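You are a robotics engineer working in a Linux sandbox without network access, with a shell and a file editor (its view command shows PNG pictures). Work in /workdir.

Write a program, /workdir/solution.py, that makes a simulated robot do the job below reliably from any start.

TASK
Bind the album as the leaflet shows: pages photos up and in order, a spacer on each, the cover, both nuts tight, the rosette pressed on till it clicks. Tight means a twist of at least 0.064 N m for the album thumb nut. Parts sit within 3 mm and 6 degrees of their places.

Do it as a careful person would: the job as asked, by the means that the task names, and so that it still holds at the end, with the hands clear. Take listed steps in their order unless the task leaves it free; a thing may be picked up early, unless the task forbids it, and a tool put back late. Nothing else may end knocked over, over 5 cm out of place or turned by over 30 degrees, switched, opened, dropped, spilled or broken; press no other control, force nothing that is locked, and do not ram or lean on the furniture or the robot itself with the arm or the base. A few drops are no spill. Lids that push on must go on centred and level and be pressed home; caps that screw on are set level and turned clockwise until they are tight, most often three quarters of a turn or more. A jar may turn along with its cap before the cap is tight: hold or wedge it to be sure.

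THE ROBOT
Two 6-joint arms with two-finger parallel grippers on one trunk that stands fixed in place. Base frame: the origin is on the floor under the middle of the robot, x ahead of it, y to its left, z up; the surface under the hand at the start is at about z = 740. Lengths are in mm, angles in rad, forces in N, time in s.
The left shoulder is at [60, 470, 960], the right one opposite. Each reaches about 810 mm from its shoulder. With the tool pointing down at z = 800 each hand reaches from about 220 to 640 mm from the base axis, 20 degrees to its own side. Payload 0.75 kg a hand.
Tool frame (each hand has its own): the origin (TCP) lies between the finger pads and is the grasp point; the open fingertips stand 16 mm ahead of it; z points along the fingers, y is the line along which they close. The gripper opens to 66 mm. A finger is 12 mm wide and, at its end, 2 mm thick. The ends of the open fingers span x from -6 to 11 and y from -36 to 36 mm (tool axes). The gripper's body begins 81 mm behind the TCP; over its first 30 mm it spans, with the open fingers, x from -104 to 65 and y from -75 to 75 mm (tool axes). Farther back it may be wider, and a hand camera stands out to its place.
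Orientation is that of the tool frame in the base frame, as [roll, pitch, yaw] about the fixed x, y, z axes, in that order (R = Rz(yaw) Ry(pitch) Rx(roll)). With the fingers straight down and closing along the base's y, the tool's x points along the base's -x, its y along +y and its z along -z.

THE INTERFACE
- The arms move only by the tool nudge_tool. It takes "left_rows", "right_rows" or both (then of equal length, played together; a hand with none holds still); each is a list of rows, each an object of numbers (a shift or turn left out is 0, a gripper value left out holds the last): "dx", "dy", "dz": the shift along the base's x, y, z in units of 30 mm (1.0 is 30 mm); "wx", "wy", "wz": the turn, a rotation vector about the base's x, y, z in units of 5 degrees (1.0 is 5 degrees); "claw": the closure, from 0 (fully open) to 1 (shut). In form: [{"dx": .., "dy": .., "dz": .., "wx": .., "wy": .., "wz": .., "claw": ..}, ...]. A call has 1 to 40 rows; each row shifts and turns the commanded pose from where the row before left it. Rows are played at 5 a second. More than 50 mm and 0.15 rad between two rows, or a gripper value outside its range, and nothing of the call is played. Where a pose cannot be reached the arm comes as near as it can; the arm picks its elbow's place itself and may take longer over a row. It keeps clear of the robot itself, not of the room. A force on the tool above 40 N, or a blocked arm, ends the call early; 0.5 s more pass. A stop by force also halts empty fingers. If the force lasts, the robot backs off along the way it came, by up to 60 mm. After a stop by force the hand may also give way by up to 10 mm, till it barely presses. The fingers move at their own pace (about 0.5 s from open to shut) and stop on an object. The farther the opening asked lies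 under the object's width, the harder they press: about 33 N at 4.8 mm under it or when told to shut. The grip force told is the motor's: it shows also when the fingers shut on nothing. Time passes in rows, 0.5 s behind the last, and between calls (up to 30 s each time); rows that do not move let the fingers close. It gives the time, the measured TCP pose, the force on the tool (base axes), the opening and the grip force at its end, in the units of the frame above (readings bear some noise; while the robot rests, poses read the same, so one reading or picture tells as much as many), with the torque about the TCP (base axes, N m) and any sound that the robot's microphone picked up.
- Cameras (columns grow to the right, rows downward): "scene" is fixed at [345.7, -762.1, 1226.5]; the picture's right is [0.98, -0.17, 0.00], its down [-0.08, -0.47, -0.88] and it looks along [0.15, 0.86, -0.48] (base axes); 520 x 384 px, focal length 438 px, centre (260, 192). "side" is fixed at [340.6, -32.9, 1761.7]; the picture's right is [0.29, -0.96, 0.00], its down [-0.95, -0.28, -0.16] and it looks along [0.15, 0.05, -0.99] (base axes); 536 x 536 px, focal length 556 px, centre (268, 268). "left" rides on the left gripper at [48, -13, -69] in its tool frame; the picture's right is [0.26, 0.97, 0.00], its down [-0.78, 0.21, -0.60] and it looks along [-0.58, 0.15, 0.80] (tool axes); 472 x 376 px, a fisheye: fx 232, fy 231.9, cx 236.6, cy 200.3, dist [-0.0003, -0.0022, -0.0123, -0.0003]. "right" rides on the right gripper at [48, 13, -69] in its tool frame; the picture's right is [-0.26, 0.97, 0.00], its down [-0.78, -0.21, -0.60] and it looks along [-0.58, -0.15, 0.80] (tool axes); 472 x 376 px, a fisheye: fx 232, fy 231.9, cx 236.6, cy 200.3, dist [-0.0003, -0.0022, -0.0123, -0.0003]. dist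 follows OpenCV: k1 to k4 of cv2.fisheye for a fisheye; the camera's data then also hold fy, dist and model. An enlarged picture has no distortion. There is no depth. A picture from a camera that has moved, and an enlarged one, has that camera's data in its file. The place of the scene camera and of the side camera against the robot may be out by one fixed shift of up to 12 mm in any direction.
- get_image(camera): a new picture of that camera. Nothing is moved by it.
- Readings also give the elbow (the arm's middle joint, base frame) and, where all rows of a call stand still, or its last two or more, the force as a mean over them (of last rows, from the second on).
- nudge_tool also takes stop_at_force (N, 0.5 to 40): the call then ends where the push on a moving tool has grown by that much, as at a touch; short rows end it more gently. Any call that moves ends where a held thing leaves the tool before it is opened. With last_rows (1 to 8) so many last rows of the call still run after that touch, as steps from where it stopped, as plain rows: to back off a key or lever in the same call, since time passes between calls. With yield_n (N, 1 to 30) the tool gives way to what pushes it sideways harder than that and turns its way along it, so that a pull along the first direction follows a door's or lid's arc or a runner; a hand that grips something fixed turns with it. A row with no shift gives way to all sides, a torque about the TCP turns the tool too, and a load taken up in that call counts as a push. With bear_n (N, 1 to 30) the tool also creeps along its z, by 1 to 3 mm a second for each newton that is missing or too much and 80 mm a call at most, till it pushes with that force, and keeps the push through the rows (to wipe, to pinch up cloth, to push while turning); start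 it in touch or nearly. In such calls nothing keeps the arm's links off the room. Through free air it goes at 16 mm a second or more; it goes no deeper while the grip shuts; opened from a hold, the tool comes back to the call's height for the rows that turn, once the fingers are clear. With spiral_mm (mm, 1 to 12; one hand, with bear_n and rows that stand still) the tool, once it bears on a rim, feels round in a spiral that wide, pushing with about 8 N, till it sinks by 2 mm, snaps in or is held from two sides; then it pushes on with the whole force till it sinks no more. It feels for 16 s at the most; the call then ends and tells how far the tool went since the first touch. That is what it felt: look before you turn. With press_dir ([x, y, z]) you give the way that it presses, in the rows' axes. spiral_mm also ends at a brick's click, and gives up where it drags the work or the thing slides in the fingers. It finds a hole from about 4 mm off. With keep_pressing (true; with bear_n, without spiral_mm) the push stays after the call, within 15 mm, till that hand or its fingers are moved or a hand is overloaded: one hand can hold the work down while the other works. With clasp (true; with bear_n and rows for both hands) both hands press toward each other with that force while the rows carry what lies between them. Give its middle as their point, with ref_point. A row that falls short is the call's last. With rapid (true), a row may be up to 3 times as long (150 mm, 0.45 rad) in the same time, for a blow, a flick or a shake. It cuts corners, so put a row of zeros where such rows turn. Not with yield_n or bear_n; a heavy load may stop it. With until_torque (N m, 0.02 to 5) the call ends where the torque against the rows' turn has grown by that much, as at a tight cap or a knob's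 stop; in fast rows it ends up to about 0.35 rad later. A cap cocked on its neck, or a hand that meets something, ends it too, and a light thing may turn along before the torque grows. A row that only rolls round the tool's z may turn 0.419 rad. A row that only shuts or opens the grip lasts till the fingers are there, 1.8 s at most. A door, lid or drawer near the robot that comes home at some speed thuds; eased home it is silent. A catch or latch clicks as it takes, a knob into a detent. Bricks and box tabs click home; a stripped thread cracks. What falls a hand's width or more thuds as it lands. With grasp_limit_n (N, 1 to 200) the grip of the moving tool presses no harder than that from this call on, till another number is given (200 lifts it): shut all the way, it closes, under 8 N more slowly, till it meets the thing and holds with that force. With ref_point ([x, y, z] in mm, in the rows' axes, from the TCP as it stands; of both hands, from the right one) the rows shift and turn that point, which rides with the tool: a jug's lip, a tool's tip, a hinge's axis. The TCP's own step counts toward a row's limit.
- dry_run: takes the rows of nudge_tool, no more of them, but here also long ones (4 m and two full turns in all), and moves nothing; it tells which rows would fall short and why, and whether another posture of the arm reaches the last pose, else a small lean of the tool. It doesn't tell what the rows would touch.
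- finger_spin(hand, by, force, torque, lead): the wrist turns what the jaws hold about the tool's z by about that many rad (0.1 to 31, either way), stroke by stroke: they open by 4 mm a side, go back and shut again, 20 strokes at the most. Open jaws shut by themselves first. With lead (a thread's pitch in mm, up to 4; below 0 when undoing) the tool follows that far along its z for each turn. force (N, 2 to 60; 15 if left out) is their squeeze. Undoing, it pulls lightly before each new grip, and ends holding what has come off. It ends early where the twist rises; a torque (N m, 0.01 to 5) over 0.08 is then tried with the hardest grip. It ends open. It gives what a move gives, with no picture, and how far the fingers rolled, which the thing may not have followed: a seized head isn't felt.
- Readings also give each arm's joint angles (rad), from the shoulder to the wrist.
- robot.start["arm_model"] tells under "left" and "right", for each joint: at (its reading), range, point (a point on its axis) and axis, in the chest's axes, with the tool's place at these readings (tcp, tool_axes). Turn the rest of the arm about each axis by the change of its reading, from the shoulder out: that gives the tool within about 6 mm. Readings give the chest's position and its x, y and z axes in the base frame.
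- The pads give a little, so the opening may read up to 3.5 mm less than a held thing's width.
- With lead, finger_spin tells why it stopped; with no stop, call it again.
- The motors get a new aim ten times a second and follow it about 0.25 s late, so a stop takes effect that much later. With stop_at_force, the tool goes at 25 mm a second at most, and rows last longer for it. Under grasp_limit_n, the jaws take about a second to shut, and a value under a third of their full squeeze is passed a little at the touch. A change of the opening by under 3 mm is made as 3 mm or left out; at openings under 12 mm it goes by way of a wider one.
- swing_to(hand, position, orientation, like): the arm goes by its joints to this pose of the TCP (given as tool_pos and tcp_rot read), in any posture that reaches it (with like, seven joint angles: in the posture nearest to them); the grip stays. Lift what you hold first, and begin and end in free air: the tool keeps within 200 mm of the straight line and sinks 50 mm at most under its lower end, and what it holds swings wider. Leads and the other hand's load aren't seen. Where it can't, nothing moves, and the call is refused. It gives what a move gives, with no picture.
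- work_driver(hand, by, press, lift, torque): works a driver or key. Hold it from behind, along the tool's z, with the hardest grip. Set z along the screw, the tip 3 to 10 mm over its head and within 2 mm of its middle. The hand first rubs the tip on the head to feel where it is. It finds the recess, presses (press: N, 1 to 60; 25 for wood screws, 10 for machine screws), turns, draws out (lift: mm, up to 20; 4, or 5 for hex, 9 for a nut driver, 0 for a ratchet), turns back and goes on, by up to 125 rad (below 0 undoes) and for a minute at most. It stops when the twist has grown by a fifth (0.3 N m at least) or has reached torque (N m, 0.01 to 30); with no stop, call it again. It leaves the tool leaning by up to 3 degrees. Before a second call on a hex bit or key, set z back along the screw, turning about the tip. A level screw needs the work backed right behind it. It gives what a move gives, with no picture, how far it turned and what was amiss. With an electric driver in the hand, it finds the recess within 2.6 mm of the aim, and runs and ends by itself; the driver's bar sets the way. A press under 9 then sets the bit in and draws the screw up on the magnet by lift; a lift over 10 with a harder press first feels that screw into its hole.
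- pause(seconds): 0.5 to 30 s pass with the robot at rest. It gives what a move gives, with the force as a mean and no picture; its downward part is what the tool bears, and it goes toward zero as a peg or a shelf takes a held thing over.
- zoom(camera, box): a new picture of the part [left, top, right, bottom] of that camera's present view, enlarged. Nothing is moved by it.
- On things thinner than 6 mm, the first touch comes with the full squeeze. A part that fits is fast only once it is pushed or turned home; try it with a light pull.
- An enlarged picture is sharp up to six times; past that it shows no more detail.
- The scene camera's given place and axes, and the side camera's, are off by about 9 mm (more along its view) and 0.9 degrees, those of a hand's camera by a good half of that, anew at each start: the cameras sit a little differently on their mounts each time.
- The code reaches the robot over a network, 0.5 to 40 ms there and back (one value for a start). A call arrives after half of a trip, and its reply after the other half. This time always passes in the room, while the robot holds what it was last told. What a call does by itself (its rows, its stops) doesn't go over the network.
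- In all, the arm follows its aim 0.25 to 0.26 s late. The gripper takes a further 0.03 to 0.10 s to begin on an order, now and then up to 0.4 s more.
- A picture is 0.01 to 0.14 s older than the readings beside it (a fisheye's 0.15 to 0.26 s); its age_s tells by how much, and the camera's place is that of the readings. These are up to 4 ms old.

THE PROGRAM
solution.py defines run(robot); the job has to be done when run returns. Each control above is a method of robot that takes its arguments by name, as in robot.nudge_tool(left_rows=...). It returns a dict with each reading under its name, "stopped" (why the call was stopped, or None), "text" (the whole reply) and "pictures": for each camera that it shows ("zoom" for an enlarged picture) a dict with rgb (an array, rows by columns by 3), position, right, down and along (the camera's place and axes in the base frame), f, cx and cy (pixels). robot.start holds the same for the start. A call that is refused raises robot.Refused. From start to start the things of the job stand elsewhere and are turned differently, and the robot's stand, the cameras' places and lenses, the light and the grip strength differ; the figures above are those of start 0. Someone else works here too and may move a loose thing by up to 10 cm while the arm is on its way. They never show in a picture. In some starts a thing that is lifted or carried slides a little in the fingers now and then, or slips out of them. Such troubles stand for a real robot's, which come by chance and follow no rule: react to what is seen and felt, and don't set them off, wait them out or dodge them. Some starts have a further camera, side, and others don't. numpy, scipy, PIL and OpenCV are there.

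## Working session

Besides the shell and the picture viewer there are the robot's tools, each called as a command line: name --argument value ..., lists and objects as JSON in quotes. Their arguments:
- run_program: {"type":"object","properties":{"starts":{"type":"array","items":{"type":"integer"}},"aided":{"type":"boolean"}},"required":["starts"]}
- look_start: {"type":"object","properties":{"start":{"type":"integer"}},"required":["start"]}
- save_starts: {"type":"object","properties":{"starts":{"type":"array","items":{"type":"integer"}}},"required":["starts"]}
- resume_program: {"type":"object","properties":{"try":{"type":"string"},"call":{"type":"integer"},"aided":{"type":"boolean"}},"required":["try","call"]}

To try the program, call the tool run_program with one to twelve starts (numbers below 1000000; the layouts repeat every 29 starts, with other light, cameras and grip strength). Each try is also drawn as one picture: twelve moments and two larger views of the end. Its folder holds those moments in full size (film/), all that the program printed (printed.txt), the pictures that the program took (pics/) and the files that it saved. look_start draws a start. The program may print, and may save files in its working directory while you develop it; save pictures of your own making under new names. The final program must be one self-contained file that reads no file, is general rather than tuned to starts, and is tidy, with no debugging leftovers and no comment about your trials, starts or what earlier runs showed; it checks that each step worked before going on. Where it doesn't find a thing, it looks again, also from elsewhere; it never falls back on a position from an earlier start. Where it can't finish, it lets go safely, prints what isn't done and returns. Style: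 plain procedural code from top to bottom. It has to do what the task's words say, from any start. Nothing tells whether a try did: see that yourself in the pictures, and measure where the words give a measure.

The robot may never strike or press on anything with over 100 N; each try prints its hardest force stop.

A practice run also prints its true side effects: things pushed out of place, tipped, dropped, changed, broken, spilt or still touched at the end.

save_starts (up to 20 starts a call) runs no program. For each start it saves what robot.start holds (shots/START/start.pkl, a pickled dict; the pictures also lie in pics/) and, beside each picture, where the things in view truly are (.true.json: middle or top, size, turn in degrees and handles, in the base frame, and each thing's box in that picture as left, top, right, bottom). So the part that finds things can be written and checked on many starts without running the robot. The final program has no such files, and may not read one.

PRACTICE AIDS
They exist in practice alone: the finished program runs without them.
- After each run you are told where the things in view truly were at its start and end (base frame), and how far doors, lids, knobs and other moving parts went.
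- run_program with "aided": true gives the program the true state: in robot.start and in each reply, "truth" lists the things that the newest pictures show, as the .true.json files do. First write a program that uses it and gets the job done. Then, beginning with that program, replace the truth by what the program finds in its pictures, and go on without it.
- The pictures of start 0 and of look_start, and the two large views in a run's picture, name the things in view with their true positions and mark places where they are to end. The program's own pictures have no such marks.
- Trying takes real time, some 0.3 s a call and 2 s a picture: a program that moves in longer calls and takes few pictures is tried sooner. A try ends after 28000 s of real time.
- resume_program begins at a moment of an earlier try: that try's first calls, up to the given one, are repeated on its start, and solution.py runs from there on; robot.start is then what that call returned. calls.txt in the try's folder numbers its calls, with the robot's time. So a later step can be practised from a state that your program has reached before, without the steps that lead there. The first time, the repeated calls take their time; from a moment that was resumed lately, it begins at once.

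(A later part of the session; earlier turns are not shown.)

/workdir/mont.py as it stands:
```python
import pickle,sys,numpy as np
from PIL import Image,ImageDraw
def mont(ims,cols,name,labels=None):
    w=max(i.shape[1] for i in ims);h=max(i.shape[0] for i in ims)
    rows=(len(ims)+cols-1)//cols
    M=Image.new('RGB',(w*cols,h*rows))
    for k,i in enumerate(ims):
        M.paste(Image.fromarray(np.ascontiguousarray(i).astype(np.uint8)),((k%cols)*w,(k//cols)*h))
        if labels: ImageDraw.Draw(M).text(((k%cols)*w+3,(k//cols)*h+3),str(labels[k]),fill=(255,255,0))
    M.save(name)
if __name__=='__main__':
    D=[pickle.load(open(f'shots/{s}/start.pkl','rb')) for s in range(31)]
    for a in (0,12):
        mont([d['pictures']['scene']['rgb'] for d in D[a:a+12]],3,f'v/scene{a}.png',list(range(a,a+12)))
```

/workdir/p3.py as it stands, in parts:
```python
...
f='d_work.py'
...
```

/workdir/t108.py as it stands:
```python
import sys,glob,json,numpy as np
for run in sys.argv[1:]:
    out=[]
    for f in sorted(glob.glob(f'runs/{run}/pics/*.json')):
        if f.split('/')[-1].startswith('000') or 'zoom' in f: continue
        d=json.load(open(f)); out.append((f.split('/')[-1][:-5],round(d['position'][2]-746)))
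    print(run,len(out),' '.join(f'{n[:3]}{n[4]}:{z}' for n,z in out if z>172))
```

View /workdir/runs/054_start248/film.png

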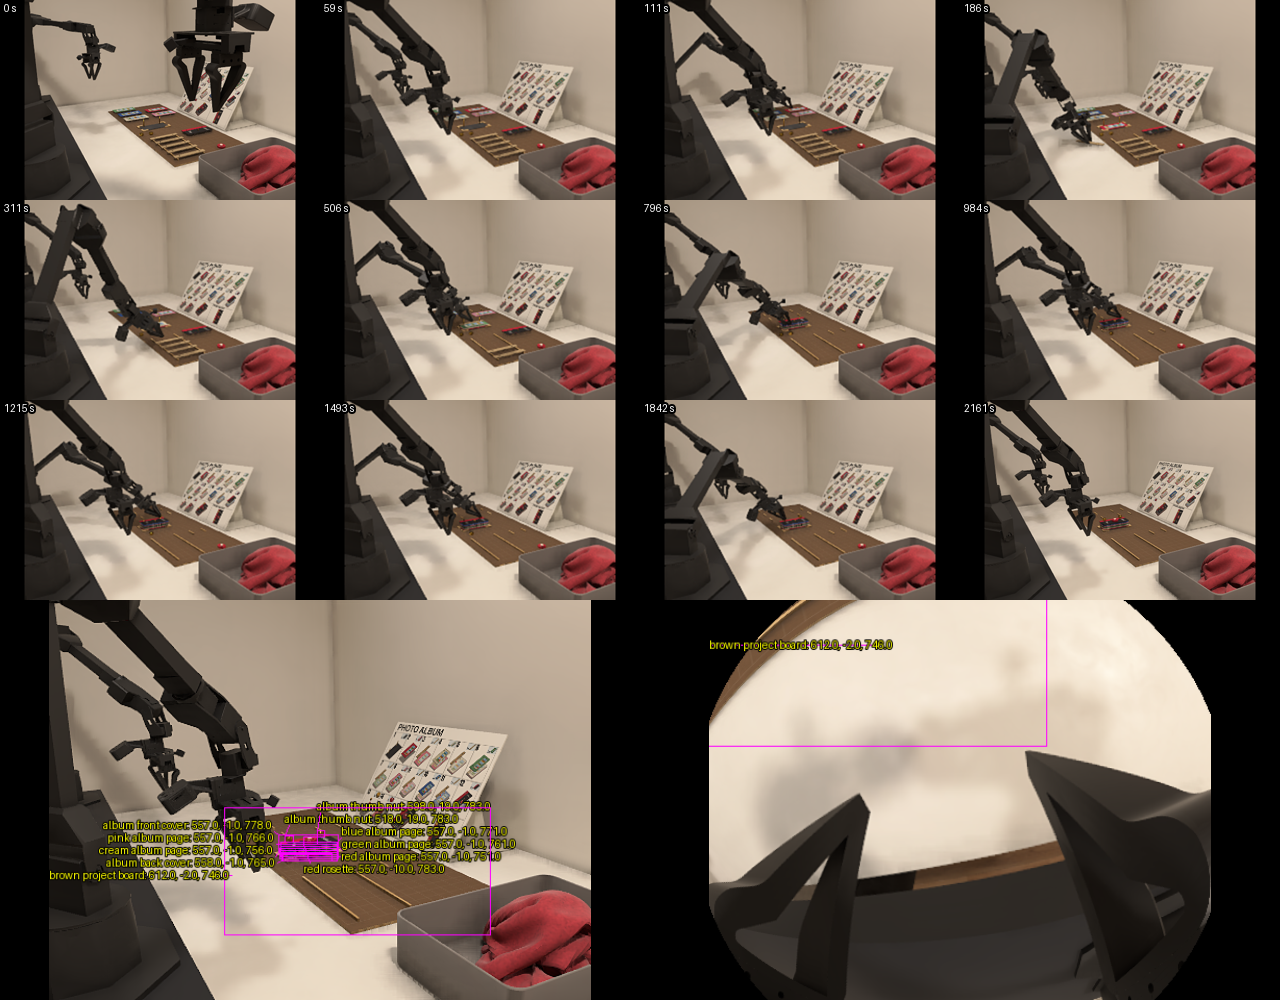

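```bash
cd /workdir && python3 t108.py $(ls runs | grep ^054); for r in runs/054*; do echo $r; grep -c . $r/calls.txt; grep -iE "heard|slip|left the|thud" $r/calls.txt | head -5; done; head -c 1200 runs/054_start248/calls.txt
```

```text
054_start222 131 007r:278 022l:279 031l:254 035l:250 042r:255 046r:256
054_start223 130 007r:278 022l:279 031l:254 035l:258 042r:257 046r:256
054_start224 137 007r:278 022l:280 031l:264 035l:264 042r:254 046r:252
054_start225 143 007r:278 022l:278 031l:259 035l:264 042r:255 046r:252 050r:252 054r:254 230l:189 250l:192
054_start226 128 007r:278 022l:279 031l:255 035l:261 042r:250 046r:251
054_start248 139 007r:278 022l:279 025l:276 034l:259 038l:251 045r:258 049r:255 053r:252 057r:257 061r:255 067l:260
runs/054_start222
712
runs/054_start223
716
runs/054_start224
769
runs/054_start225
799
runs/054_start226
744
runs/054_start248
906
1 3.0 s swing_to
2 4.0 s nudge_tool
3 4.0 s zoom
4 5.5 s swing_to
5 6.5 s pause
6 6.5 s get_image
7 9.1 s nudge_tool
8 11.6 s nudge_tool
9 14.0 s nudge_tool
10 16.3 s nudge_tool
11 20.3 s nudge_tool
12 21.0 s swing_to
13 23.4 s swing_to
14 24.3 s nudge_tool
15 24.3 s zoom
16 25.9 s swing_to
17 26.9 s pause
18 26.9 s get_image
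19 28.3 s swing_to
20 29.3 s pause
21 29.3 s get_image
22 31.6 s nudge_tool
23 33.9 s nudge_tool
24 36.0 s nudge_tool
25 38.4 s nudge_tool
26 41.3 s nudge_tool
27 42.0 s swing_to
28 42.0 s get_image
29 50.8 s nudge_tool
30 51.5 s swing_to
31 51.5 s get_image
32 58.5 s nudge_tool
33 59.3 s swing_to
34 64.6 s nudge_tool
35 65.3 s swing_to
36 65.3 s get_image
37 71.9 s nudge_tool
38 72.6 s swing_to
39 72.6 s get_image
40 77.5 s nudge_tool
41 78.2 s swing_to
42 78.2 s get_image
43 84.5 s nudge_tool
44 85.2 s swing_to
45 85.2 s get_image
46 89.3 s nudge_tool
47 90.0 s swing_to
48 90.0 s get_image
49 93.1 s nudge_tool
50 93.8 s swing_to
51 98.8 s nudge_tool
52 99.5 s swing_to
53 99.5 s get_image
54 104.2 s nudge_tool
55 104.9 s swing_to
56 104.9 s get_image
57 110.6 s nudge_tool
58 111.3 s swing_to
59 111.3 s get_image
60 112.5 s nudge_tool
61 114.6 s nudge_tool
62 
```

run_program --starts '[227,228,229,230,231,266]'

```text
start 227: the program ran to its end; ended at 2002 s after 790 calls; force stops 0; side effects: none; picture: runs/055_start227/film.png
truly, at the start (base frame, mm): red album page middle [635.0, 295.0, 755.0], turned -90.0 degrees; spacer strip middle [480.0, -100.0, 754.0], turned -90.0 degrees; cream album page middle [480.0, 205.0, 755.0], turned -90.0 degrees; spacer strip middle [480.0, -148.0, 754.0], turned -90.0 degrees; green album page middle [480.0, 385.0, 755.0], turned -90.0 degrees; spacer strip middle [480.0, -196.0, 754.0], turned -90.0 degrees; pink album page middle [635.0, 205.0, 755.0], turned -90.0 degrees; spacer strip middle [480.0, -244.0, 754.0], turned -90.0 degrees; blue album page middle [480.0, 295.0, 755.0], turned -90.0 degrees; spacer strip middle [480.0, -292.0, 754.0], turned -90.0 degrees; album front cover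 middle [635.0, -105.0, 757.0], turned -90.0 degrees; album thumb nut middle [568.0, -376.0, 746.0], turned 33.0 degrees; album thumb nut middle [519.0, -376.0, 746.0], turned -147.0 degrees; red rosette middle [625.0, -189.0, 752.0], turned 111.0 degrees; album back cover middle [505.0, 50.0, 765.0], turned -90.0 degrees; brown project board middle [560.0, 50.0, 746.0], turned -90.0 degrees
truly, at the end (base frame, mm): red album page middle [509.0, 47.0, 751.0], turned -89.0 degrees; spacer strip middle [509.0, 67.0, 752.0], turned -89.0 degrees; cream album page middle [509.0, 47.0, 756.0], turned -89.0 degrees; spacer strip middle [509.0, 67.0, 757.0], turned -89.0 degrees; green album page middle [509.0, 47.0, 761.0], turned -89.0 degrees; spacer strip middle [509.0, 67.0, 762.0], turned -89.0 degrees; pink album page middle [509.0, 47.0, 766.0], turned -89.0 degrees; spacer strip middle [508.0, 67.0, 767.0], turned -89.0 degrees; blue album page middle [509.0, 47.0, 771.0], turned -89.0 degrees; spacer strip middle [508.0, 67.0, 772.0], turned -89.0 degrees; album front cover middle [508.0, 47.0, 778.0], turned -90.0 degrees; album thumb nut middle [469.0, 67.0, 783.0], turned 125.0 degrees; album thumb nut middle [549.0, 67.0, 783.0], turned -95.0 degrees; red rosette middle [508.0, 38.0, 783.0], turned 145.0 degrees; album back cover middle [509.0, 47.0, 765.0], turned -90.0 degrees; brown project board middle [564.0, 47.0, 746.0], turned -90.0 degrees
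The album is bound.

start 228: the program ran to its end; ended at 1912 s after 740 calls; force stops 0; side effects: none; picture: runs/055_start228/film.png
truly, at the start (base frame, mm): red album page middle [635.0, 295.0, 755.0], turned -90.0 degrees; spacer strip middle [480.0, -100.0, 754.0], turned -90.0 degrees; cream album page middle [480.0, 205.0, 755.0], turned -90.0 degrees; spacer strip middle [480.0, -148.0, 754.0], turned -90.0 degrees; green album page middle [480.0, 385.0, 755.0], turned -90.0 degrees; spacer strip middle [480.0, -196.0, 754.0], turned -90.0 degrees; pink album page middle [635.0, 205.0, 755.0], turned -90.0 degrees; spacer strip middle [480.0, -244.0, 754.0], turned -90.0 degrees; blue album page middle [480.0, 295.0, 755.0], turned -90.0 degrees; spacer strip middle [480.0, -292.0, 754.0], turned -90.0 degrees; album front cover middle [635.0, -105.0, 757.0], turned -90.0 degrees; album thumb nut middle [475.0, -57.0, 752.0], turned 177.0 degrees; album thumb nut middle [385.0, -207.0, 746.0], turned 39.0 degrees; red rosette middle [686.0, -279.0, 752.0], turned -159.0 degrees; album back cover middle [505.0, 50.0, 765.0], turned -90.0 degrees; brown project board middle [560.0, 50.0, 746.0], turned -90.0 degrees
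truly, at the end (base frame, mm): red album page middle [508.0, 47.0, 751.0], turned -90.0 degrees; spacer strip middle [507.0, 67.0, 752.0], turned -90.0 degrees; cream album page middle [508.0, 47.0, 756.0], turned -90.0 degrees; spacer strip middle [508.0, 67.0, 757.0], turned -90.0 degrees; green album page middle [508.0, 47.0, 761.0], turned -90.0 degrees; spacer strip middle [508.0, 67.0, 762.0], turned -90.0 degrees; pink album page middle [507.0, 47.0, 766.0], turned -90.0 degrees; spacer strip middle [508.0, 67.0, 767.0], turned -90.0 degrees; blue album page middle [508.0, 47.0, 771.0], turned -90.0 degrees; spacer strip middle [508.0, 67.0, 772.0], turned -90.0 degrees; album front cover middle [508.0, 46.0, 778.0], turned -90.0 degrees; album thumb nut middle [468.0, 67.0, 783.0], turned -130.0 degrees; album thumb nut middle [548.0, 66.0, 783.0], turned 52.0 degrees; red rosette middle [508.0, 37.0, 783.0], turned -121.0 degrees; album back cover middle [508.0, 47.0, 765.0], turned -90.0 degrees; grey basket middle [560.0, -550.0, 780.0], turned -180.0 degrees
The album is bound.

start 229: the program ran to its end; ended at 1977 s after 768 calls; force stops 0; side effects: none; picture: runs/055_start229/film.png
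truly, at the start (base frame, mm): red album page middle [635.0, 295.0, 755.0], turned -90.0 degrees; spacer strip middle [480.0, -100.0, 754.0], turned -90.0 degrees; cream album page middle [480.0, 205.0, 755.0], turned -90.0 degrees; spacer strip middle [480.0, -148.0, 754.0], turned -90.0 degrees; green album page middle [480.0, 385.0, 755.0], turned -90.0 degrees; spacer strip middle [480.0, -196.0, 754.0], turned -90.0 degrees; pink album page middle [635.0, 205.0, 755.0], turned -90.0 degrees; spacer strip middle [480.0, -244.0, 754.0], turned -90.0 degrees; blue album page middle [480.0, 295.0, 755.0], turned -90.0 degrees; spacer strip middle [480.0, -292.0, 754.0], turned -90.0 degrees; album front cover middle [635.0, -105.0, 757.0], turned -90.0 degrees; album thumb nut middle [386.0, -118.0, 746.0], turned -146.0 degrees; album thumb nut middle [510.0, -378.0, 746.0], turned 160.0 degrees; red rosette middle [668.0, -290.0, 752.0], turned 30.0 degrees; album back cover middle [505.0, 50.0, 765.0], turned -90.0 degrees; brown project board middle [560.0, 50.0, 746.0], turned -90.0 degrees
truly, at the end (base frame, mm): red album page middle [508.0, 49.0, 751.0], turned -91.0 degrees; spacer strip middle [509.0, 69.0, 752.0], turned -91.0 degrees; cream album page middle [508.0, 49.0, 756.0], turned -91.0 degrees; spacer strip middle [509.0, 69.0, 757.0], turned -91.0 degrees; green album page middle [508.0, 49.0, 761.0], turned -91.0 degrees; spacer strip middle [509.0, 69.0, 762.0], turned -91.0 degrees; pink album page middle [509.0, 49.0, 766.0], turned -91.0 degrees; spacer strip middle [509.0, 69.0, 767.0], turned -91.0 degrees; blue album page middle [509.0, 49.0, 771.0], turned -90.0 degrees; spacer strip middle [509.0, 69.0, 772.0], turned -90.0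 degrees; album front cover middle [509.0, 49.0, 778.0], turned -90.0 degrees; album thumb nut middle [549.0, 68.0, 783.0], turned -89.0 degrees; album thumb nut middle [469.0, 69.0, 783.0], turned -116.0 degrees; red rosette middle [508.0, 40.0, 783.0], turned 66.0 degrees; album back cover middle [509.0, 49.0, 765.0], turned -90.0 degrees; brown project board middle [564.0, 49.0, 746.0], turned -90.0 degrees
The album is bound.

start 230: the program ran to its end; ended at 1935 s after 750 calls; force stops 0; side effects: none; picture: runs/055_start230/film.png
truly, at the start (base frame, mm): red album page middle [635.0, 295.0, 755.0], turned -90.0 degrees; spacer strip middle [480.0, -100.0, 754.0], turned -90.0 degrees; cream album page middle [480.0, 205.0, 755.0], turned -90.0 degrees; spacer strip middle [480.0, -148.0, 754.0], turned -90.0 degrees; green album page middle [480.0, 385.0, 755.0], turned -90.0 degrees; spacer strip middle [480.0, -196.0, 754.0], turned -90.0 degrees; pink album page middle [635.0, 205.0, 755.0], turned -90.0 degrees; spacer strip middle [480.0, -244.0, 754.0], turned -90.0 degrees; blue album page middle [480.0, 295.0, 755.0], turned -90.0 degrees; spacer strip middle [480.0, -292.0, 754.0], turned -90.0 degrees; album front cover middle [635.0, -105.0, 757.0], turned -90.0 degrees; album thumb nut middle [435.0, -371.0, 746.0], turned -177.0 degrees; album thumb nut middle [392.0, -288.0, 748.0], turned 143.0 degrees; red rosette middle [633.0, -298.0, 752.0], turned -24.0 degrees; album back cover middle [505.0, 50.0, 765.0], turned -90.0 degrees; brown project board middle [560.0, 50.0, 746.0], turned -90.0 degrees
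truly, at the end (base frame, mm): red album page middle [508.0, 47.0, 751.0], turned -90.0 degrees; spacer strip middle [507.0, 67.0, 752.0], turned -90.0 degrees; cream album page middle [508.0, 47.0, 756.0], turned -90.0 degrees; spacer strip middle [508.0, 67.0, 757.0], turned -90.0 degrees; green album page middle [507.0, 47.0, 761.0], turned -90.0 degrees; spacer strip middle [508.0, 67.0, 762.0], turned -90.0 degrees; pink album page middle [508.0, 47.0, 766.0], turned -90.0 degrees; spacer strip middle [508.0, 67.0, 767.0], turned -90.0 degrees; blue album page middle [507.0, 47.0, 771.0], turned -90.0 degrees; spacer strip middle [508.0, 67.0, 772.0], turned -90.0 degrees; album front cover middle [507.0, 46.0, 778.0], turned -91.0 degrees; album thumb nut middle [468.0, 67.0, 783.0], turned -131.0 degrees; album thumb nut middle [548.0, 66.0, 783.0], turned 164.0 degrees; red rosette middle [507.0, 37.0, 783.0], turned 20.0 degrees; album back cover middle [508.0, 46.0, 765.0], turned -90.0 degrees; grey basket middle [560.0, -550.0, 780.0], turned -180.0 degrees
The album is bound.

start 231: the program ran to its end; ended at 2003 s after 787 calls; force stops 0; side effects: none; picture: runs/055_start231/film.png
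truly, at the start (base frame, mm): red album page middle [635.0, 345.0, 755.0], turned -90.0 degrees; spacer strip middle [480.0, -50.0, 754.0], turned -90.0 degrees; cream album page middle [480.0, 255.0, 755.0], turned -90.0 degrees; spacer strip middle [480.0, -98.0, 754.0], turned -90.0 degrees; green album page middle [480.0, 435.0, 755.0], turned -90.0 degrees; spacer strip middle [480.0, -146.0, 754.0], turned -90.0 degrees; pink album page middle [635.0, 255.0, 755.0], turned -90.0 degrees; spacer strip middle [480.0, -194.0, 754.0], turned -90.0 degrees; blue album page middle [480.0, 345.0, 755.0], turned -90.0 degrees; spacer strip middle [480.0, -242.0, 754.0], turned -90.0 degrees; album front cover middle [635.0, -55.0, 757.0], turned -90.0 degrees; album thumb nut middle [480.0, -335.0, 746.0], turned 62.0 degrees; album thumb nut middle [588.0, -299.0, 746.0], turned 107.0 degrees; red rosette middle [627.0, -229.0, 752.0], turned -98.0 degrees; album back cover middle [505.0, 100.0, 765.0], turned -90.0 degrees; brown project board middle [560.0, 100.0, 746.0], turned -90.0 degrees
truly, at the end (base frame, mm): red album page middle [510.0, 94.0, 751.0], turned -90.0 degrees; spacer strip middle [510.0, 114.0, 752.0], turned -90.0 degrees; cream album page middle [510.0, 94.0, 756.0], turned -90.0 degrees; spacer strip middle [510.0, 114.0, 757.0], turned -90.0 degrees; green album page middle [510.0, 94.0, 761.0], turned -90.0 degrees; spacer strip middle [510.0, 114.0, 762.0], turned -90.0 degrees; pink album page middle [510.0, 94.0, 766.0], turned -90.0 degrees; spacer strip middle [510.0, 114.0, 767.0], turned -90.0 degrees; blue album page middle [510.0, 94.0, 771.0], turned -90.0 degrees; spacer strip middle [510.0, 114.0, 772.0], turned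 -90.0 degrees; album front cover middle [509.0, 94.0, 778.0], turned -90.0 degrees; album thumb nut middle [550.0, 114.0, 783.0], turned 116.0 degrees; album thumb nut middle [470.0, 114.0, 783.0], turned 178.0 degrees; red rosette middle [509.0, 85.0, 783.0], turned -53.0 degrees; album back cover middle [510.0, 94.0, 765.0], turned -90.0 degrees; grey basket middle [560.0, -500.0, 780.0], turned 180.0 degrees
The album is bound.

start 266: the program ran to its end; ended at 2069 s after 853 calls; force stops 0; side effects: none; picture: runs/055_start266/film.png
truly, at the start (base frame, mm): red album page middle [685.0, 245.0, 755.0], turned -90.0 degrees; spacer strip middle [530.0, -150.0, 754.0], turned -90.0 degrees; cream album page middle [530.0, 155.0, 755.0], turned -90.0 degrees; spacer strip middle [530.0, -198.0, 754.0], turned -90.0 degrees; green album page middle [530.0, 335.0, 755.0], turned -90.0 degrees; spacer strip middle [530.0, -246.0, 754.0], turned -90.0 degrees; pink album page middle [685.0, 155.0, 755.0], turned -90.0 degrees; spacer strip middle [530.0, -294.0, 754.0], turned -90.0 degrees; blue album page middle [530.0, 245.0, 755.0], turned -90.0 degrees; spacer strip middle [530.0, -342.0, 754.0], turned -90.0 degrees; album front cover middle [685.0, -155.0, 757.0], turned -90.0 degrees; album thumb nut middle [499.0, -111.0, 752.0], turned -113.0 degrees; album thumb nut middle [388.0, -344.0, 746.0], turned -33.0 degrees; red rosette middle [659.0, -328.0, 752.0], turned -145.0 degrees; album back cover middle [555.0, 0.0, 765.0], turned -90.0 degrees
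truly, at the end (base frame, mm): red album page middle [558.0, -2.0, 751.0], turned -91.0 degrees; spacer strip middle [559.0, 18.0, 752.0], turned -91.0 degrees; cream album page middle [558.0, -2.0, 756.0], turned -91.0 degrees; spacer strip middle [558.0, 18.0, 757.0], turned -91.0 degrees; green album page middle [558.0, -2.0, 761.0], turned -91.0 degrees; spacer strip middle [558.0, 18.0, 762.0], turned -91.0 degrees; pink album page middle [558.0, -2.0, 766.0], turned -91.0 degrees; spacer strip middle [558.0, 18.0, 767.0], turned -91.0 degrees; blue album page middle [558.0, -2.0, 771.0], turned -91.0 degrees; spacer strip middle [558.0, 18.0, 772.0], turned -91.0 degrees; album front cover middle [558.0, -2.0, 778.0], turned -91.0 degrees; album thumb nut middle [519.0, 18.0, 783.0], turned -60.0 degrees; album thumb nut middle [599.0, 18.0, 783.0], turned 10.0 degrees; red rosette middle [558.0, -11.0, 783.0], turned -114.0 degrees; album back cover middle [558.0, -2.0, 765.0], turned -90.0 degrees; brown project board middle [613.0, -2.0, 746.0], turned -90.0 degrees
The album is bound.
```

```bash
cd /workdir && md5sum solution.py final_v46.py runs/055_start266/solution.py runs/054_start248/solution.py && python3 t108.py $(ls runs | grep ^055) && for r in runs/054* runs/055*; do echo "$r: $(cat $r/printed.txt | tr '\n' '|')"; done; grep -nE "open\(|np\.load|pickle|truth|imwrite|\.save\(|print\(" solution.py; grep -n "#" solution.py | head -40
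```

```text
90e146edffc8fbc4fcffe943072e796f  solution.py
90e146edffc8fbc4fcffe943072e796f  final_v46.py
90e146edffc8fbc4fcffe943072e796f  runs/055_start266/solution.py
90e146edffc8fbc4fcffe943072e796f  runs/054_start248/solution.py
055_start227 136 007r:279 022l:279 031l:254 035l:257 042r:255 046r:254
055_start228 130 007r:278 022l:280 031l:255 035l:260 042r:261 046r:254 050r:255 054r:258 058r:257 065l:256 071r:254
055_start229 136 007r:279 022l:279 031l:258 035l:256 042r:253 046r:251 427r:186 430r:235
055_start230 127 007r:278 022l:279 031l:256 035l:255 042r:263 046r:258
055_start231 140 007r:279 022l:279 031l:254 035l:255 042r:261 046r:255 050r:253 054r:257 058r:255 064l:254 071r:253
055_start266 147 007r:279 022l:279 031l:253 035l:256 042r:256 046r:253 050r:255 054r:254 058r:256
runs/054_start222: The album is bound.|
runs/054_start223: The album is bound.|
runs/054_start224: The album is bound.|
runs/054_start225: The album is bound.|
runs/054_start226: The album is bound.|
runs/054_start248: The album is bound.|
runs/055_start227: The album is bound.|
runs/055_start228: The album is bound.|
runs/055_start229: The album is bound.|
runs/055_start230: The album is bound.|
runs/055_start231: The album is bound.|
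runs/055_start266: The album is bound.|
1922:        print('Stopped:', trouble)
1925:    print('Not done: ' + ', '.join(left) if left else 'The album is bound.')
47:# ---------------------------------------------------------------- geometry
105:# -------------------------------------------------------------- kinematics
186:# ------------------------------------------------------------------ motion
356:# ----------------------------------------------------------------- cameras
442:# ------------------------------------------------------------- calibration
624:# ---------------------------------------------------------- finding things
880:# ---------------------------------------------------------------- planning
1152:# ------------------------------------------------------------ looking round
1327:# ------------------------------------------------------ taking and leaving
1516:# ---------------------------------------------------------------- the stack
1643:# ----------------------------------------------------------------- the nuts
1781:# -------------------------------------------------------------- the rosette
1854:# ------------------------------------------------------------------ the job
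```

View /workdir/runs/055_start266/film.png

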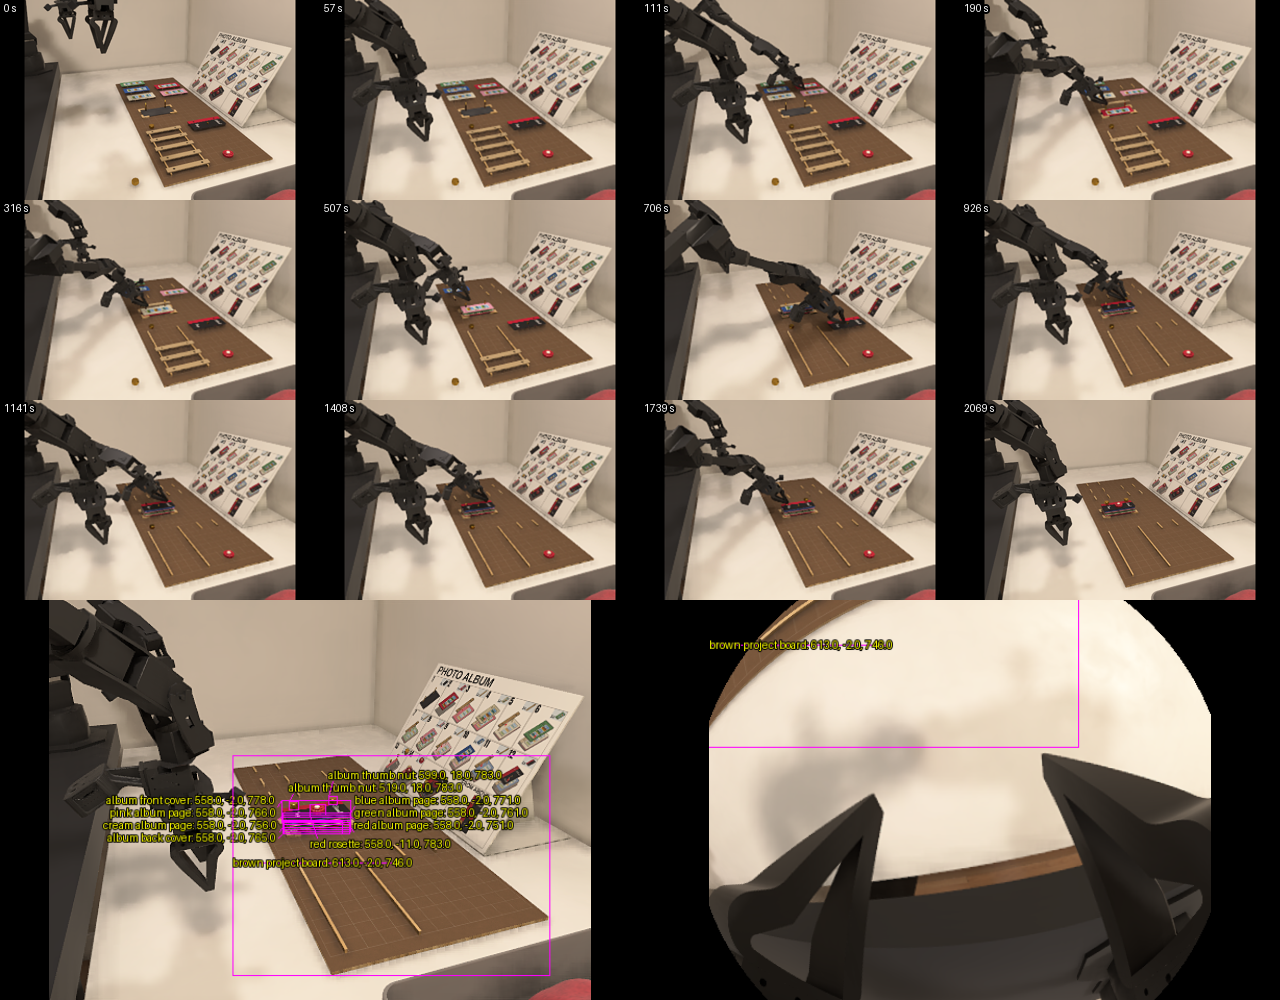

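```bash
cd /workdir && sed -n 1560,1925p solution.py
```

```text
        glide(arm, layer_pose(kind, level) @ turn @ inv(arm.held), 3, free=False)
    let_go(arm, thing, layer_pose(kind, level) @ turn, level)
    thing.pose = None


def rub_down(thing):
    """Wriggles shut fingertips down between the posts, to free a part that has caught."""
    top = world.stack + thing.kind.thick
    poses = [leaning(apply(world.album, [5, POST_Y, top]), yaw, lean)
             for lean in (25, 31, 36) for yaw in np.radians(np.arange(-60, 61, 10))]
    _, arm, pose = cheapest((strain(arm, pose) + arm.parked + abs(heading(pose)), arm, pose)
                            for arm in world.arms.values() for pose in poses)
    pose = raised(pose, top - lowest_finger(pose))
    call_up(arm)
    travel(arm, raised(pose, POST_TOP + 14 - top), opening=0)
    glide(arm, raised(pose, POST_TOP - world.stack))
    wriggle(arm, raised(pose, -2), 0.6)
    glide(arm, raised(pose, POST_TOP + 14 - top), 10)
    thing.pose = None


def follow_album(view):
    """Takes the album's place from the tips of its posts, where both show."""
    (far, first), (near, second) = (find_brass(view, post_place(side)) for side in (1, -1))
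    if min(first, second) > 0.65 and np.linalg.norm(far - near - post_place(1) + post_place(-1)) < 2.2:
        seen = flat(*(far + near)[:2] / 2, 0, np.arctan2(*(far - near)[1::-1])) @ flat(0, -POST_Y, 0)
        step = gap(world.album, seen)
        world.album = shifted(world.album, step if np.linalg.norm(step[:2]) > 1.5 else step / 2)


def find_layer(view, kind):
    """The pose of a flat part at the posts, be it on the stack or caught on their ledges or tips; None if not there."""
    guesses = [layer_pose(kind, world.stack)]
    for high in (LEDGE, POST_TOP):
        guesses += [layer_pose(kind, high - drop / 2) @ frame(rot([0, side * drop / 2 / POST_X, 0]), 0)
                    for drop in np.arange(0, 0.85 * (high - world.stack), 6) for side in (1, -1)]
    if kind.holes_y:
        slope = np.arcsin((POST_TOP - world.stack) / (kind.holes_y + kind.half[1]))
        on_tips = world.album @ frame(rot([slope, 0, 0]), [0, POST_Y, POST_TOP])
        guesses += [on_tips @ flat(0, y - kind.holes_y, 0) for y in (-3, 0, 3)]
    fits = refine(view, kind, guesses, 1, (0.01, 0.02), slide=1)
    pose = next((fit[0] for fit in fits if is_sound(view, kind, *fit)), None)
    return pose if pose is not None and at_posts(kind, pose)[1] < 2.5 else None


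def inspect_album(thing):
    """Looks down on the album, for its place and for a flat part that may be on it."""
    arm = world.arms['left']
    for place in ([-30, 3, 64], [-45, -8, 74], [-18, 12, 84]):
        view = look_from(arm, [world.album @ leaning(place, yaw, 33) for yaw in (-0.2, -0.4, 0)])
        follow_album(view)
        pose = find_layer(view, thing.kind)
        thing.pose = thing.pose if pose is None else pose
        if thing.pose is not None:
            return
    look_for(arm, thing)


def stack_up(thing):
    """Threads one flat part onto the posts and sees to it that it lies flat on the stack."""
    kind, rubs = thing.kind, 0
    for _ in range(12):
        survey()
        height, miss = at_posts(kind, thing.pose)
        if miss < 3.5 and height < world.stack + 2.8:
            thing.bound, thing.pose = True, layer_pose(kind, world.stack)
            world.stack += kind.thick
            return
        if miss < 3.5 and rubs < 3 and abs(thing.pose[2, 1]) < 0.45:
            rubs += 1
            rub_down(thing)
        else:
            seat, rubs = layer_pose(kind, world.stack + 4), 0
            arm = fetch(thing, lambda arm, hold: best_turn(arm, kind, seat, hold)[0])
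            turn = inv(seat) @ best_turn(arm, kind, seat, arm.hold)[1]
            if thread(arm, thing, turn):
                work_down(arm, thing, turn)
            else:
                put_back(arm, thing)
        inspect_album(thing)
    raise Trouble('the %s could not be threaded' % thing.name)


# ----------------------------------------------------------------- the nuts

def twist_in(arm, reply):
    """The twist against a clockwise turn, from the torque on the wrist's last joint."""
    axis = forward(arm, arm.q)[:3, 2]
    return np.array(reply[arm.name + '_torque']) @ axis / axis[2]


def turn_on(arm, job, sink, **options):
    """Shuts the fingers on the nut and carries them clockwise round its post, bearing down by sink mm.

    The twist wavers with the knurls, so the last strokes end at different angles. A hand that has risen on the way
    may have lifted the album, and sets it back."""
    start, low = tip_pose(arm), any(height < world.stack + 1 for _, height in job.heights[-2:])
    tip = raised(start @ flat(0, apply(inv(start), job.post)[1], 0), -sink)
    turn = heading(start) - job.yaws[-1] - low * (len(job.twists) % 3) * np.radians(10)
    path = [joints_for(arm, turned_about(job.post, -max(turn, 0.05) * step / 8, tip), arm.q) for step in range(1, 9)]
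    aims = [arm.aim] + [aim + job.bias for aim in aims_for(arm, spaced(arm, [arm.q] + path, 30, 0.1))[0]]
    reply = play(arm, aims, [0] * len(aims), **options)
    turn = max(heading(start) - heading(tip_pose(arm)), 0)
    end = turned_about(job.post, -turn, start)
    if holding(arm, KINDS['nut']):
        job.turns += turn / (2 * np.pi)
        job.twists.append((job.turns, twist_in(arm, reply)))
    if tip_pose(arm)[2, 3] > end[2, 3] + 2.5:
        glide(arm, raised(end, -1), 3, free=False)
    return arm.sure and holding(arm, KINDS['nut'])


def go_back(arm, job):
    """Opens the fingers and takes them back round the nut. What they miss is made up for the next time."""
    if not arm.sure:
        grip(arm, 30)
        swing(arm, arm.q - hang(arm, arm.q)[0])
    back = [yaw for yaw in job.yaws[:0:-1] if yaw > heading(tip_pose(arm))] + [job.yaws[0]]
    path = np.array([joints_for(arm, round_grasp(job.post, yaw, job.lean), arm.q) for yaw in back])
    follow(arm, spaced(arm, [arm.q, *path + job.bias], 30, 0.14), opening=30)
    job.bias = np.clip(job.bias + 0.4 * (path[-1] - arm.q) * arm.sure, -0.02, 0.02)


def start_nut(arm, thing, job):
    """Sets the held nut on its post and gives it its first turn. False if it did not get there.

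    Once it has touched the post it is only slid into line, as lifting it could lift the album."""
    travel(arm, flat(*job.post, job.yaws[0]) @ flat(-28, 0, 18) @ inv(arm.held))
    if not measure_hold(arm, thing):
        return False
    post, score = find_brass(world.view, job.post)
    job.post = post if score > 0.65 else job.post
    adjust_yaws(arm, job)
    goal = flat(*job.post, job.yaws[0])
    glide(arm, raised(goal, 24) @ inv(arm.held), 10)
    if lower_onto(arm, thing, goal, 4) is None:
        return False
    for _ in range(3):
        if np.linalg.norm(gap(goal, tip_pose(arm) @ arm.held)[:2]) > 1.6:
            glide(arm, raised(goal, -3) @ inv(arm.held), 3, free=False)
    turn_on(arm, job, 3 + max(gap(goal, tip_pose(arm) @ arm.held)[2], 0))
    arm.held = None
    return True


def adjust_yaws(arm, job):
    """Fits the strokes to where the post now is, on this side of the end of the wrist's range."""
    cost, job.yaws = stroke_yaws(arm, job.post, job.lean, np.degrees(job.yaws[0]) + 9, 63, arm.q)
    if cost == np.inf:
        raise Trouble('a post has got out of reach')


def find_nut(arm, job):
    """Looks at the nut between the open fingers, for its place and height. False if it is not on its post.

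    The board gives way a little to each grip, so the hand works slightly toward where the post first was."""
    guesses = [flat(*job.post[:2] + step, world.stack + 2) for step in ((0, 0), (3, 0), (-3, 0), (0, 3), (0, -3))]
    pose, quality = refine(look_after_work(arm), KINDS['nut'], guesses, 30, 0.003)[0]
    strayed = apply(base_pose(arm), job.origin) - pose[:3, 3]
    if quality < 0.7 or abs(pose[2, 3] - LEDGE - 4) > 8:
        return False
    job.post = np.r_[pose[:2, 3] + np.clip(0.08 * strayed[:2], -1, 1), POST_TOP]
    job.heights.append((job.turns, pose[2, 3]))
    adjust_yaws(arm, job)
    return True


def is_tight(job):
    """Whether a nut has stopped sinking, and two of these hold: it is on the cover, it has met the twist
    asked for, it has had more turns than its thread. The fingers slip round it well above that twist."""
    if job.turns < 4:
        return False
    (at, height), (when, twist) = np.transpose(job.heights), np.transpose(job.twists)
    late = at > job.turns - 1.7
    sinking = -stats.theilslopes(height[late], at[late])[0] if len(set(at[late])) > 4 else PITCH
    rise = twist[when > job.turns - 0.8].mean() - np.median(twist[when < 3.5])
    return sinking < PITCH / 3 and sum([np.median(height[-3:]) < world.stack + 2, rise > TIGHT, job.turns > 9]) > 1


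def run_down(arm, job):
    """Turns a nut that sits on its post, stroke by stroke, till it is tight. False if it is no longer seen there."""
    turned, failures = False, 0
    while job.turns < 13 and len(job.twists) < 240 and failures < 30:
        go_back(arm, job)
        if not turned or job.turns > job.heights[-1][0] + (0.7 if job.turns < 4 else 0.2):
            if not find_nut(arm, job):
                return False
            if is_tight(job):
                return True
        miss = gap(round_grasp(job.post, heading(tip_pose(arm)), job.lean), tip_pose(arm))[:3]
        turned = arm.sure and np.linalg.norm(miss * (1, 1, 0.7)) < 2.6 and turn_on(arm, job, 2, grasp_limit_n=200)
        failures += not turned
    raise Trouble('a nut does not get tight')


def screw_on(thing, side):
    """Screws a nut down tight on the far or the near post."""
    arm = job = None
    for _ in range(10):
        survey()
        if job and np.linalg.norm(thing.pose[:2, 3] - job.post[:2]) < (25 if job.turns > 1 else 9):
            job.post = np.r_[thing.pose[:2, 3], POST_TOP]
            call_up(arm)
            travel(arm, raised(round_grasp(job.post, job.yaws[-1], job.lean), 8), opening=40)
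        elif job and job.turns > 2:
            raise Trouble('the album is no longer in its place')
        else:
            post = post_place(side)
            arm = fetch(thing, lambda arm, hold: 2 * stroke_yaws(arm, post, hold.lean)[0])
            job = SimpleNamespace(post=post, origin=apply(inv(base_pose(arm)), post), lean=arm.hold.lean, turns=0,
                                  yaws=stroke_yaws(arm, post, arm.hold.lean)[1], heights=[], twists=[], bias=0)
            if not start_nut(arm, thing, job):
                put_back(arm, thing)
                continue
        if run_down(arm, job):
            thing.bound, thing.pose = True, flat(*job.post[:2], world.stack)
            return
        look_for(arm, thing)
    raise Trouble('a nut could not be screwed on')


# -------------------------------------------------------------- the rosette

def set_on_stud(arm, thing, seat):
    """Leaves the held rosette on the stud. Returns its pose there, or None if it is not on it."""
    travel(arm, seat @ flat(-32, 0, 22) @ inv(arm.held))
    if not measure_hold(arm, thing):
        return None
    stud, score = find_brass(world.view, seat[:3, 3] + 5 * UP)
    if score > 0.65:
        seat = flat(*stud[:2], seat[2, 3], heading(seat))
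    glide(arm, raised(seat, 22) @ inv(arm.held), 10)
    for _ in range(4):
        reached = lower_onto(arm, thing, raised(seat, 6), 6)
        if reached is None:
            return None
        if world.snapped or reached[2, 3] < seat[2, 3] + 3 and np.linalg.norm(gap(seat, reached)[:2]) < 2.5:
            grip(arm, 40)
            arm.held = None
            glide(arm, raised(tip_pose(arm), 24), 4, free=False)
            return seat
        glide(arm, raised(tip_pose(arm), 16))
    return None


def press(arm, seat, lean):
    """Puts two fingertips on the rosette, beside its pearl, and bears down harder and harder till it snaps."""
    tip = seat @ leaning([5, 0, 10 + 4.9 * np.sin(np.radians(lean))], 0, lean)
    grip(arm, 13)
    if arm.opening > 20:
        return grip(arm, 40)
    bias = come_down(arm, raised(tip, 7))
    come_down(arm, raised(tip, 7), bias, 8)
    rest, height = arm.aim, tip_pose(arm)[2, 3]
    levers = np.array([height - tip_pose(arm, arm.q + 1e-3 * e)[2, 3] for e in np.eye(6)])
    for force in (8, 13, 18, 22, 26, 29, 32, 35):
        if world.snapped:
            break
        reply = play(arm, [rest + levers * force / STIFFNESS] * 3, [None] * 3)
        if reply['stopped'] or reply[arm.name + '_force'][2] > 29:
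            break
    play(arm, [rest] * 2, [None] * 2)
    glide(arm, raised(tip, 22), 8, free=False)


def press_on(thing):
    """Sets the rosette on the cover's stud and presses it home."""
    kind, seat, presses = thing.kind, None, 0
    for _ in range(10):
        survey()
        miss = np.inf if seat is None else np.linalg.norm(gap(seat, thing.pose)[:2])
        if world.snapped and miss < 7:
            thing.bound = True
            return
        if miss < 3 and presses < 3:
            call_up(arm)
            travel(arm, grasp_pose(kind, seat, arm.hold, 24), 50)
        else:
            stud, presses = world.album @ flat(0, STUD_Y, world.stack), 0
            arm = fetch(thing, lambda arm, hold: best_turn(arm, kind, stud, hold)[0])
            seat, world.snapped = best_turn(arm, kind, stud, arm.hold)[1], False
            placed = set_on_stud(arm, thing, seat)
            if placed is None:
                put_back(arm, thing)
                continue
            seat = thing.pose = placed
        if not world.snapped:
            presses += 1
            press(arm, seat, arm.hold.lean)
        if not sight(look_from(arm, [grasp_pose(kind, seat, arm.hold, 24)], 50), thing):
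            look_for(arm, thing)
    raise Trouble('the rosette could not be pressed on')


# ------------------------------------------------------------------ the job

def prepare():
    """Calibrates both arms, finds all parts and takes a close look at the back cover."""
    set_up(world.arms['right'])
    park(world.arms['right'])
    set_up(world.arms['left'])
    survey()
    spacers = [thing for thing in world.things if thing.name == 'spacer']
    for thing, pose in zip(spacers, sorted((thing.pose for thing in spacers), key=lambda pose: abs(pose[1, 3]))):
        thing.pose = pose
    back, arm = world.things[0], world.arms['left']
    for thing in world.things[1:12]:
        x, y = (52, 24) if thing.name == 'spacer' else (30, 20)
        world.fixtures += [(thing.pose @ flat(side * x, 0, 0), (2, y), 7) for side in (1, -1)]
    for _ in range(4):
        survey()
        back.pose = flat(*back.pose[:2, 3], 0, np.arctan(np.tan(heading(back.pose))))
        if sight(look_from(arm, [back.pose @ leaning([-10, 10, 60], -0.4, 36)]), back):
            world.album = back.pose = flat(*back.pose[:2, 3], 0, heading(back.pose))
            world.fixtures += [(world.album @ flat(a * x, b * y, 0), half, 8) for a in (1, -1) for b in (1, -1)
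                               for x, y, half in ((56, 34, (14.5, 4.5)), (66, 26, (4.5, 12.5)))]
            back.bound = True
            return
        look_for(arm, back)
    raise Trouble('the back cover could not be made out')


def bring_in(thing):
    """Moves a part nearer if a small shift of the board, as when a nut is turned, would take it out of reach."""
    survey()
    now, later = (cheapest(ways_to_take(thing.kind, flat(x, 0, 0) @ thing.pose, obstacles(thing)))[0] for x in (0, 10))
    if now < np.inf and later > 14:
        arm = fetch(thing, lambda arm, hold: 0)
        put_down(arm, thing, free_spot_for(arm, thing))


def assemble():
    *layers, far_nut, near_nut, rosette = world.things[1:]
    for thing in layers:
        stack_up(thing)
    bring_in(rosette)
    screw_on(far_nut, 1)
    screw_on(near_nut, -1)
    press_on(rosette)


def withdraw():
    """Puts back what a hand still holds, and takes both hands away."""
    for arm in world.arms.values():
        if arm.held is not None:
            put_back(arm, world.in_hand)
        if arm.seen_at is not None:
            grip(arm, max(arm.opening, 40))
            park(arm)


def run(robot):
    world.robot = robot
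    world.arms = {name: make_arm(robot.start, name) for name in ('right', 'left')}
    names = ['back cover'] + [name for colour in PAGE_ORDER for name in (colour + ' page', 'spacer')]
    world.things = [SimpleNamespace(name=name, kind=KINDS[name], pose=None, bound=False, misses=[], shoves=[])
                    for name in names + ['front cover', 'nut', 'nut', 'rosette']]
    note(robot.start)
    try:
        prepare()
        assemble()
    except (Trouble, ValueError, robot.Refused) as trouble:
        print('Stopped:', trouble)
    withdraw()
    left = [thing.name for thing in world.things[1:] if not thing.bound]
    print('Not done: ' + ', '.join(left) if left else 'The album is bound.')
```

```bash
cd /workdir && cat > t130.py <<'EOF'
import sys,glob,numpy as np
from PIL import Image
from mont import mont
run,a,b,out=sys.argv[1],int(sys.argv[2]),int(sys.argv[3]),sys.argv[4]
fs=[f for f in sorted(glob.glob(f'runs/{run}/pics/*.png')) if a<=int(f.split('/')[-1].split('_')[0])<=b]
print([f.split('/')[-1] for f in fs])
mont([np.array(Image.open(f).convert('RGB')) for f in fs],4,out,[f.split('/')[-1] for f in fs])
EOF
python3 t130.py 054_start225 205 275 v/chk225.png; python3 t130.py 055_start229 400 450 v/chk229.png
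```

```text
['206_left.png', '209_left.png', '217_left.png', '219_left.png', '223_left.png', '230_left.png', '233_left.png', '237_left.png', '245_left.png', '250_left.png', '253_left.png', '260_left.png', '262_left.png', '266_left.png', '268_left.png', '273_left.png']
['404_right.png', '406_right.png', '409_right.png', '411_right.png', '417_left.png', '423_right.png', '427_right.png', '430_right.png', '435_left.png', '442_left.png', '447_left.png', '449_left.png']
```

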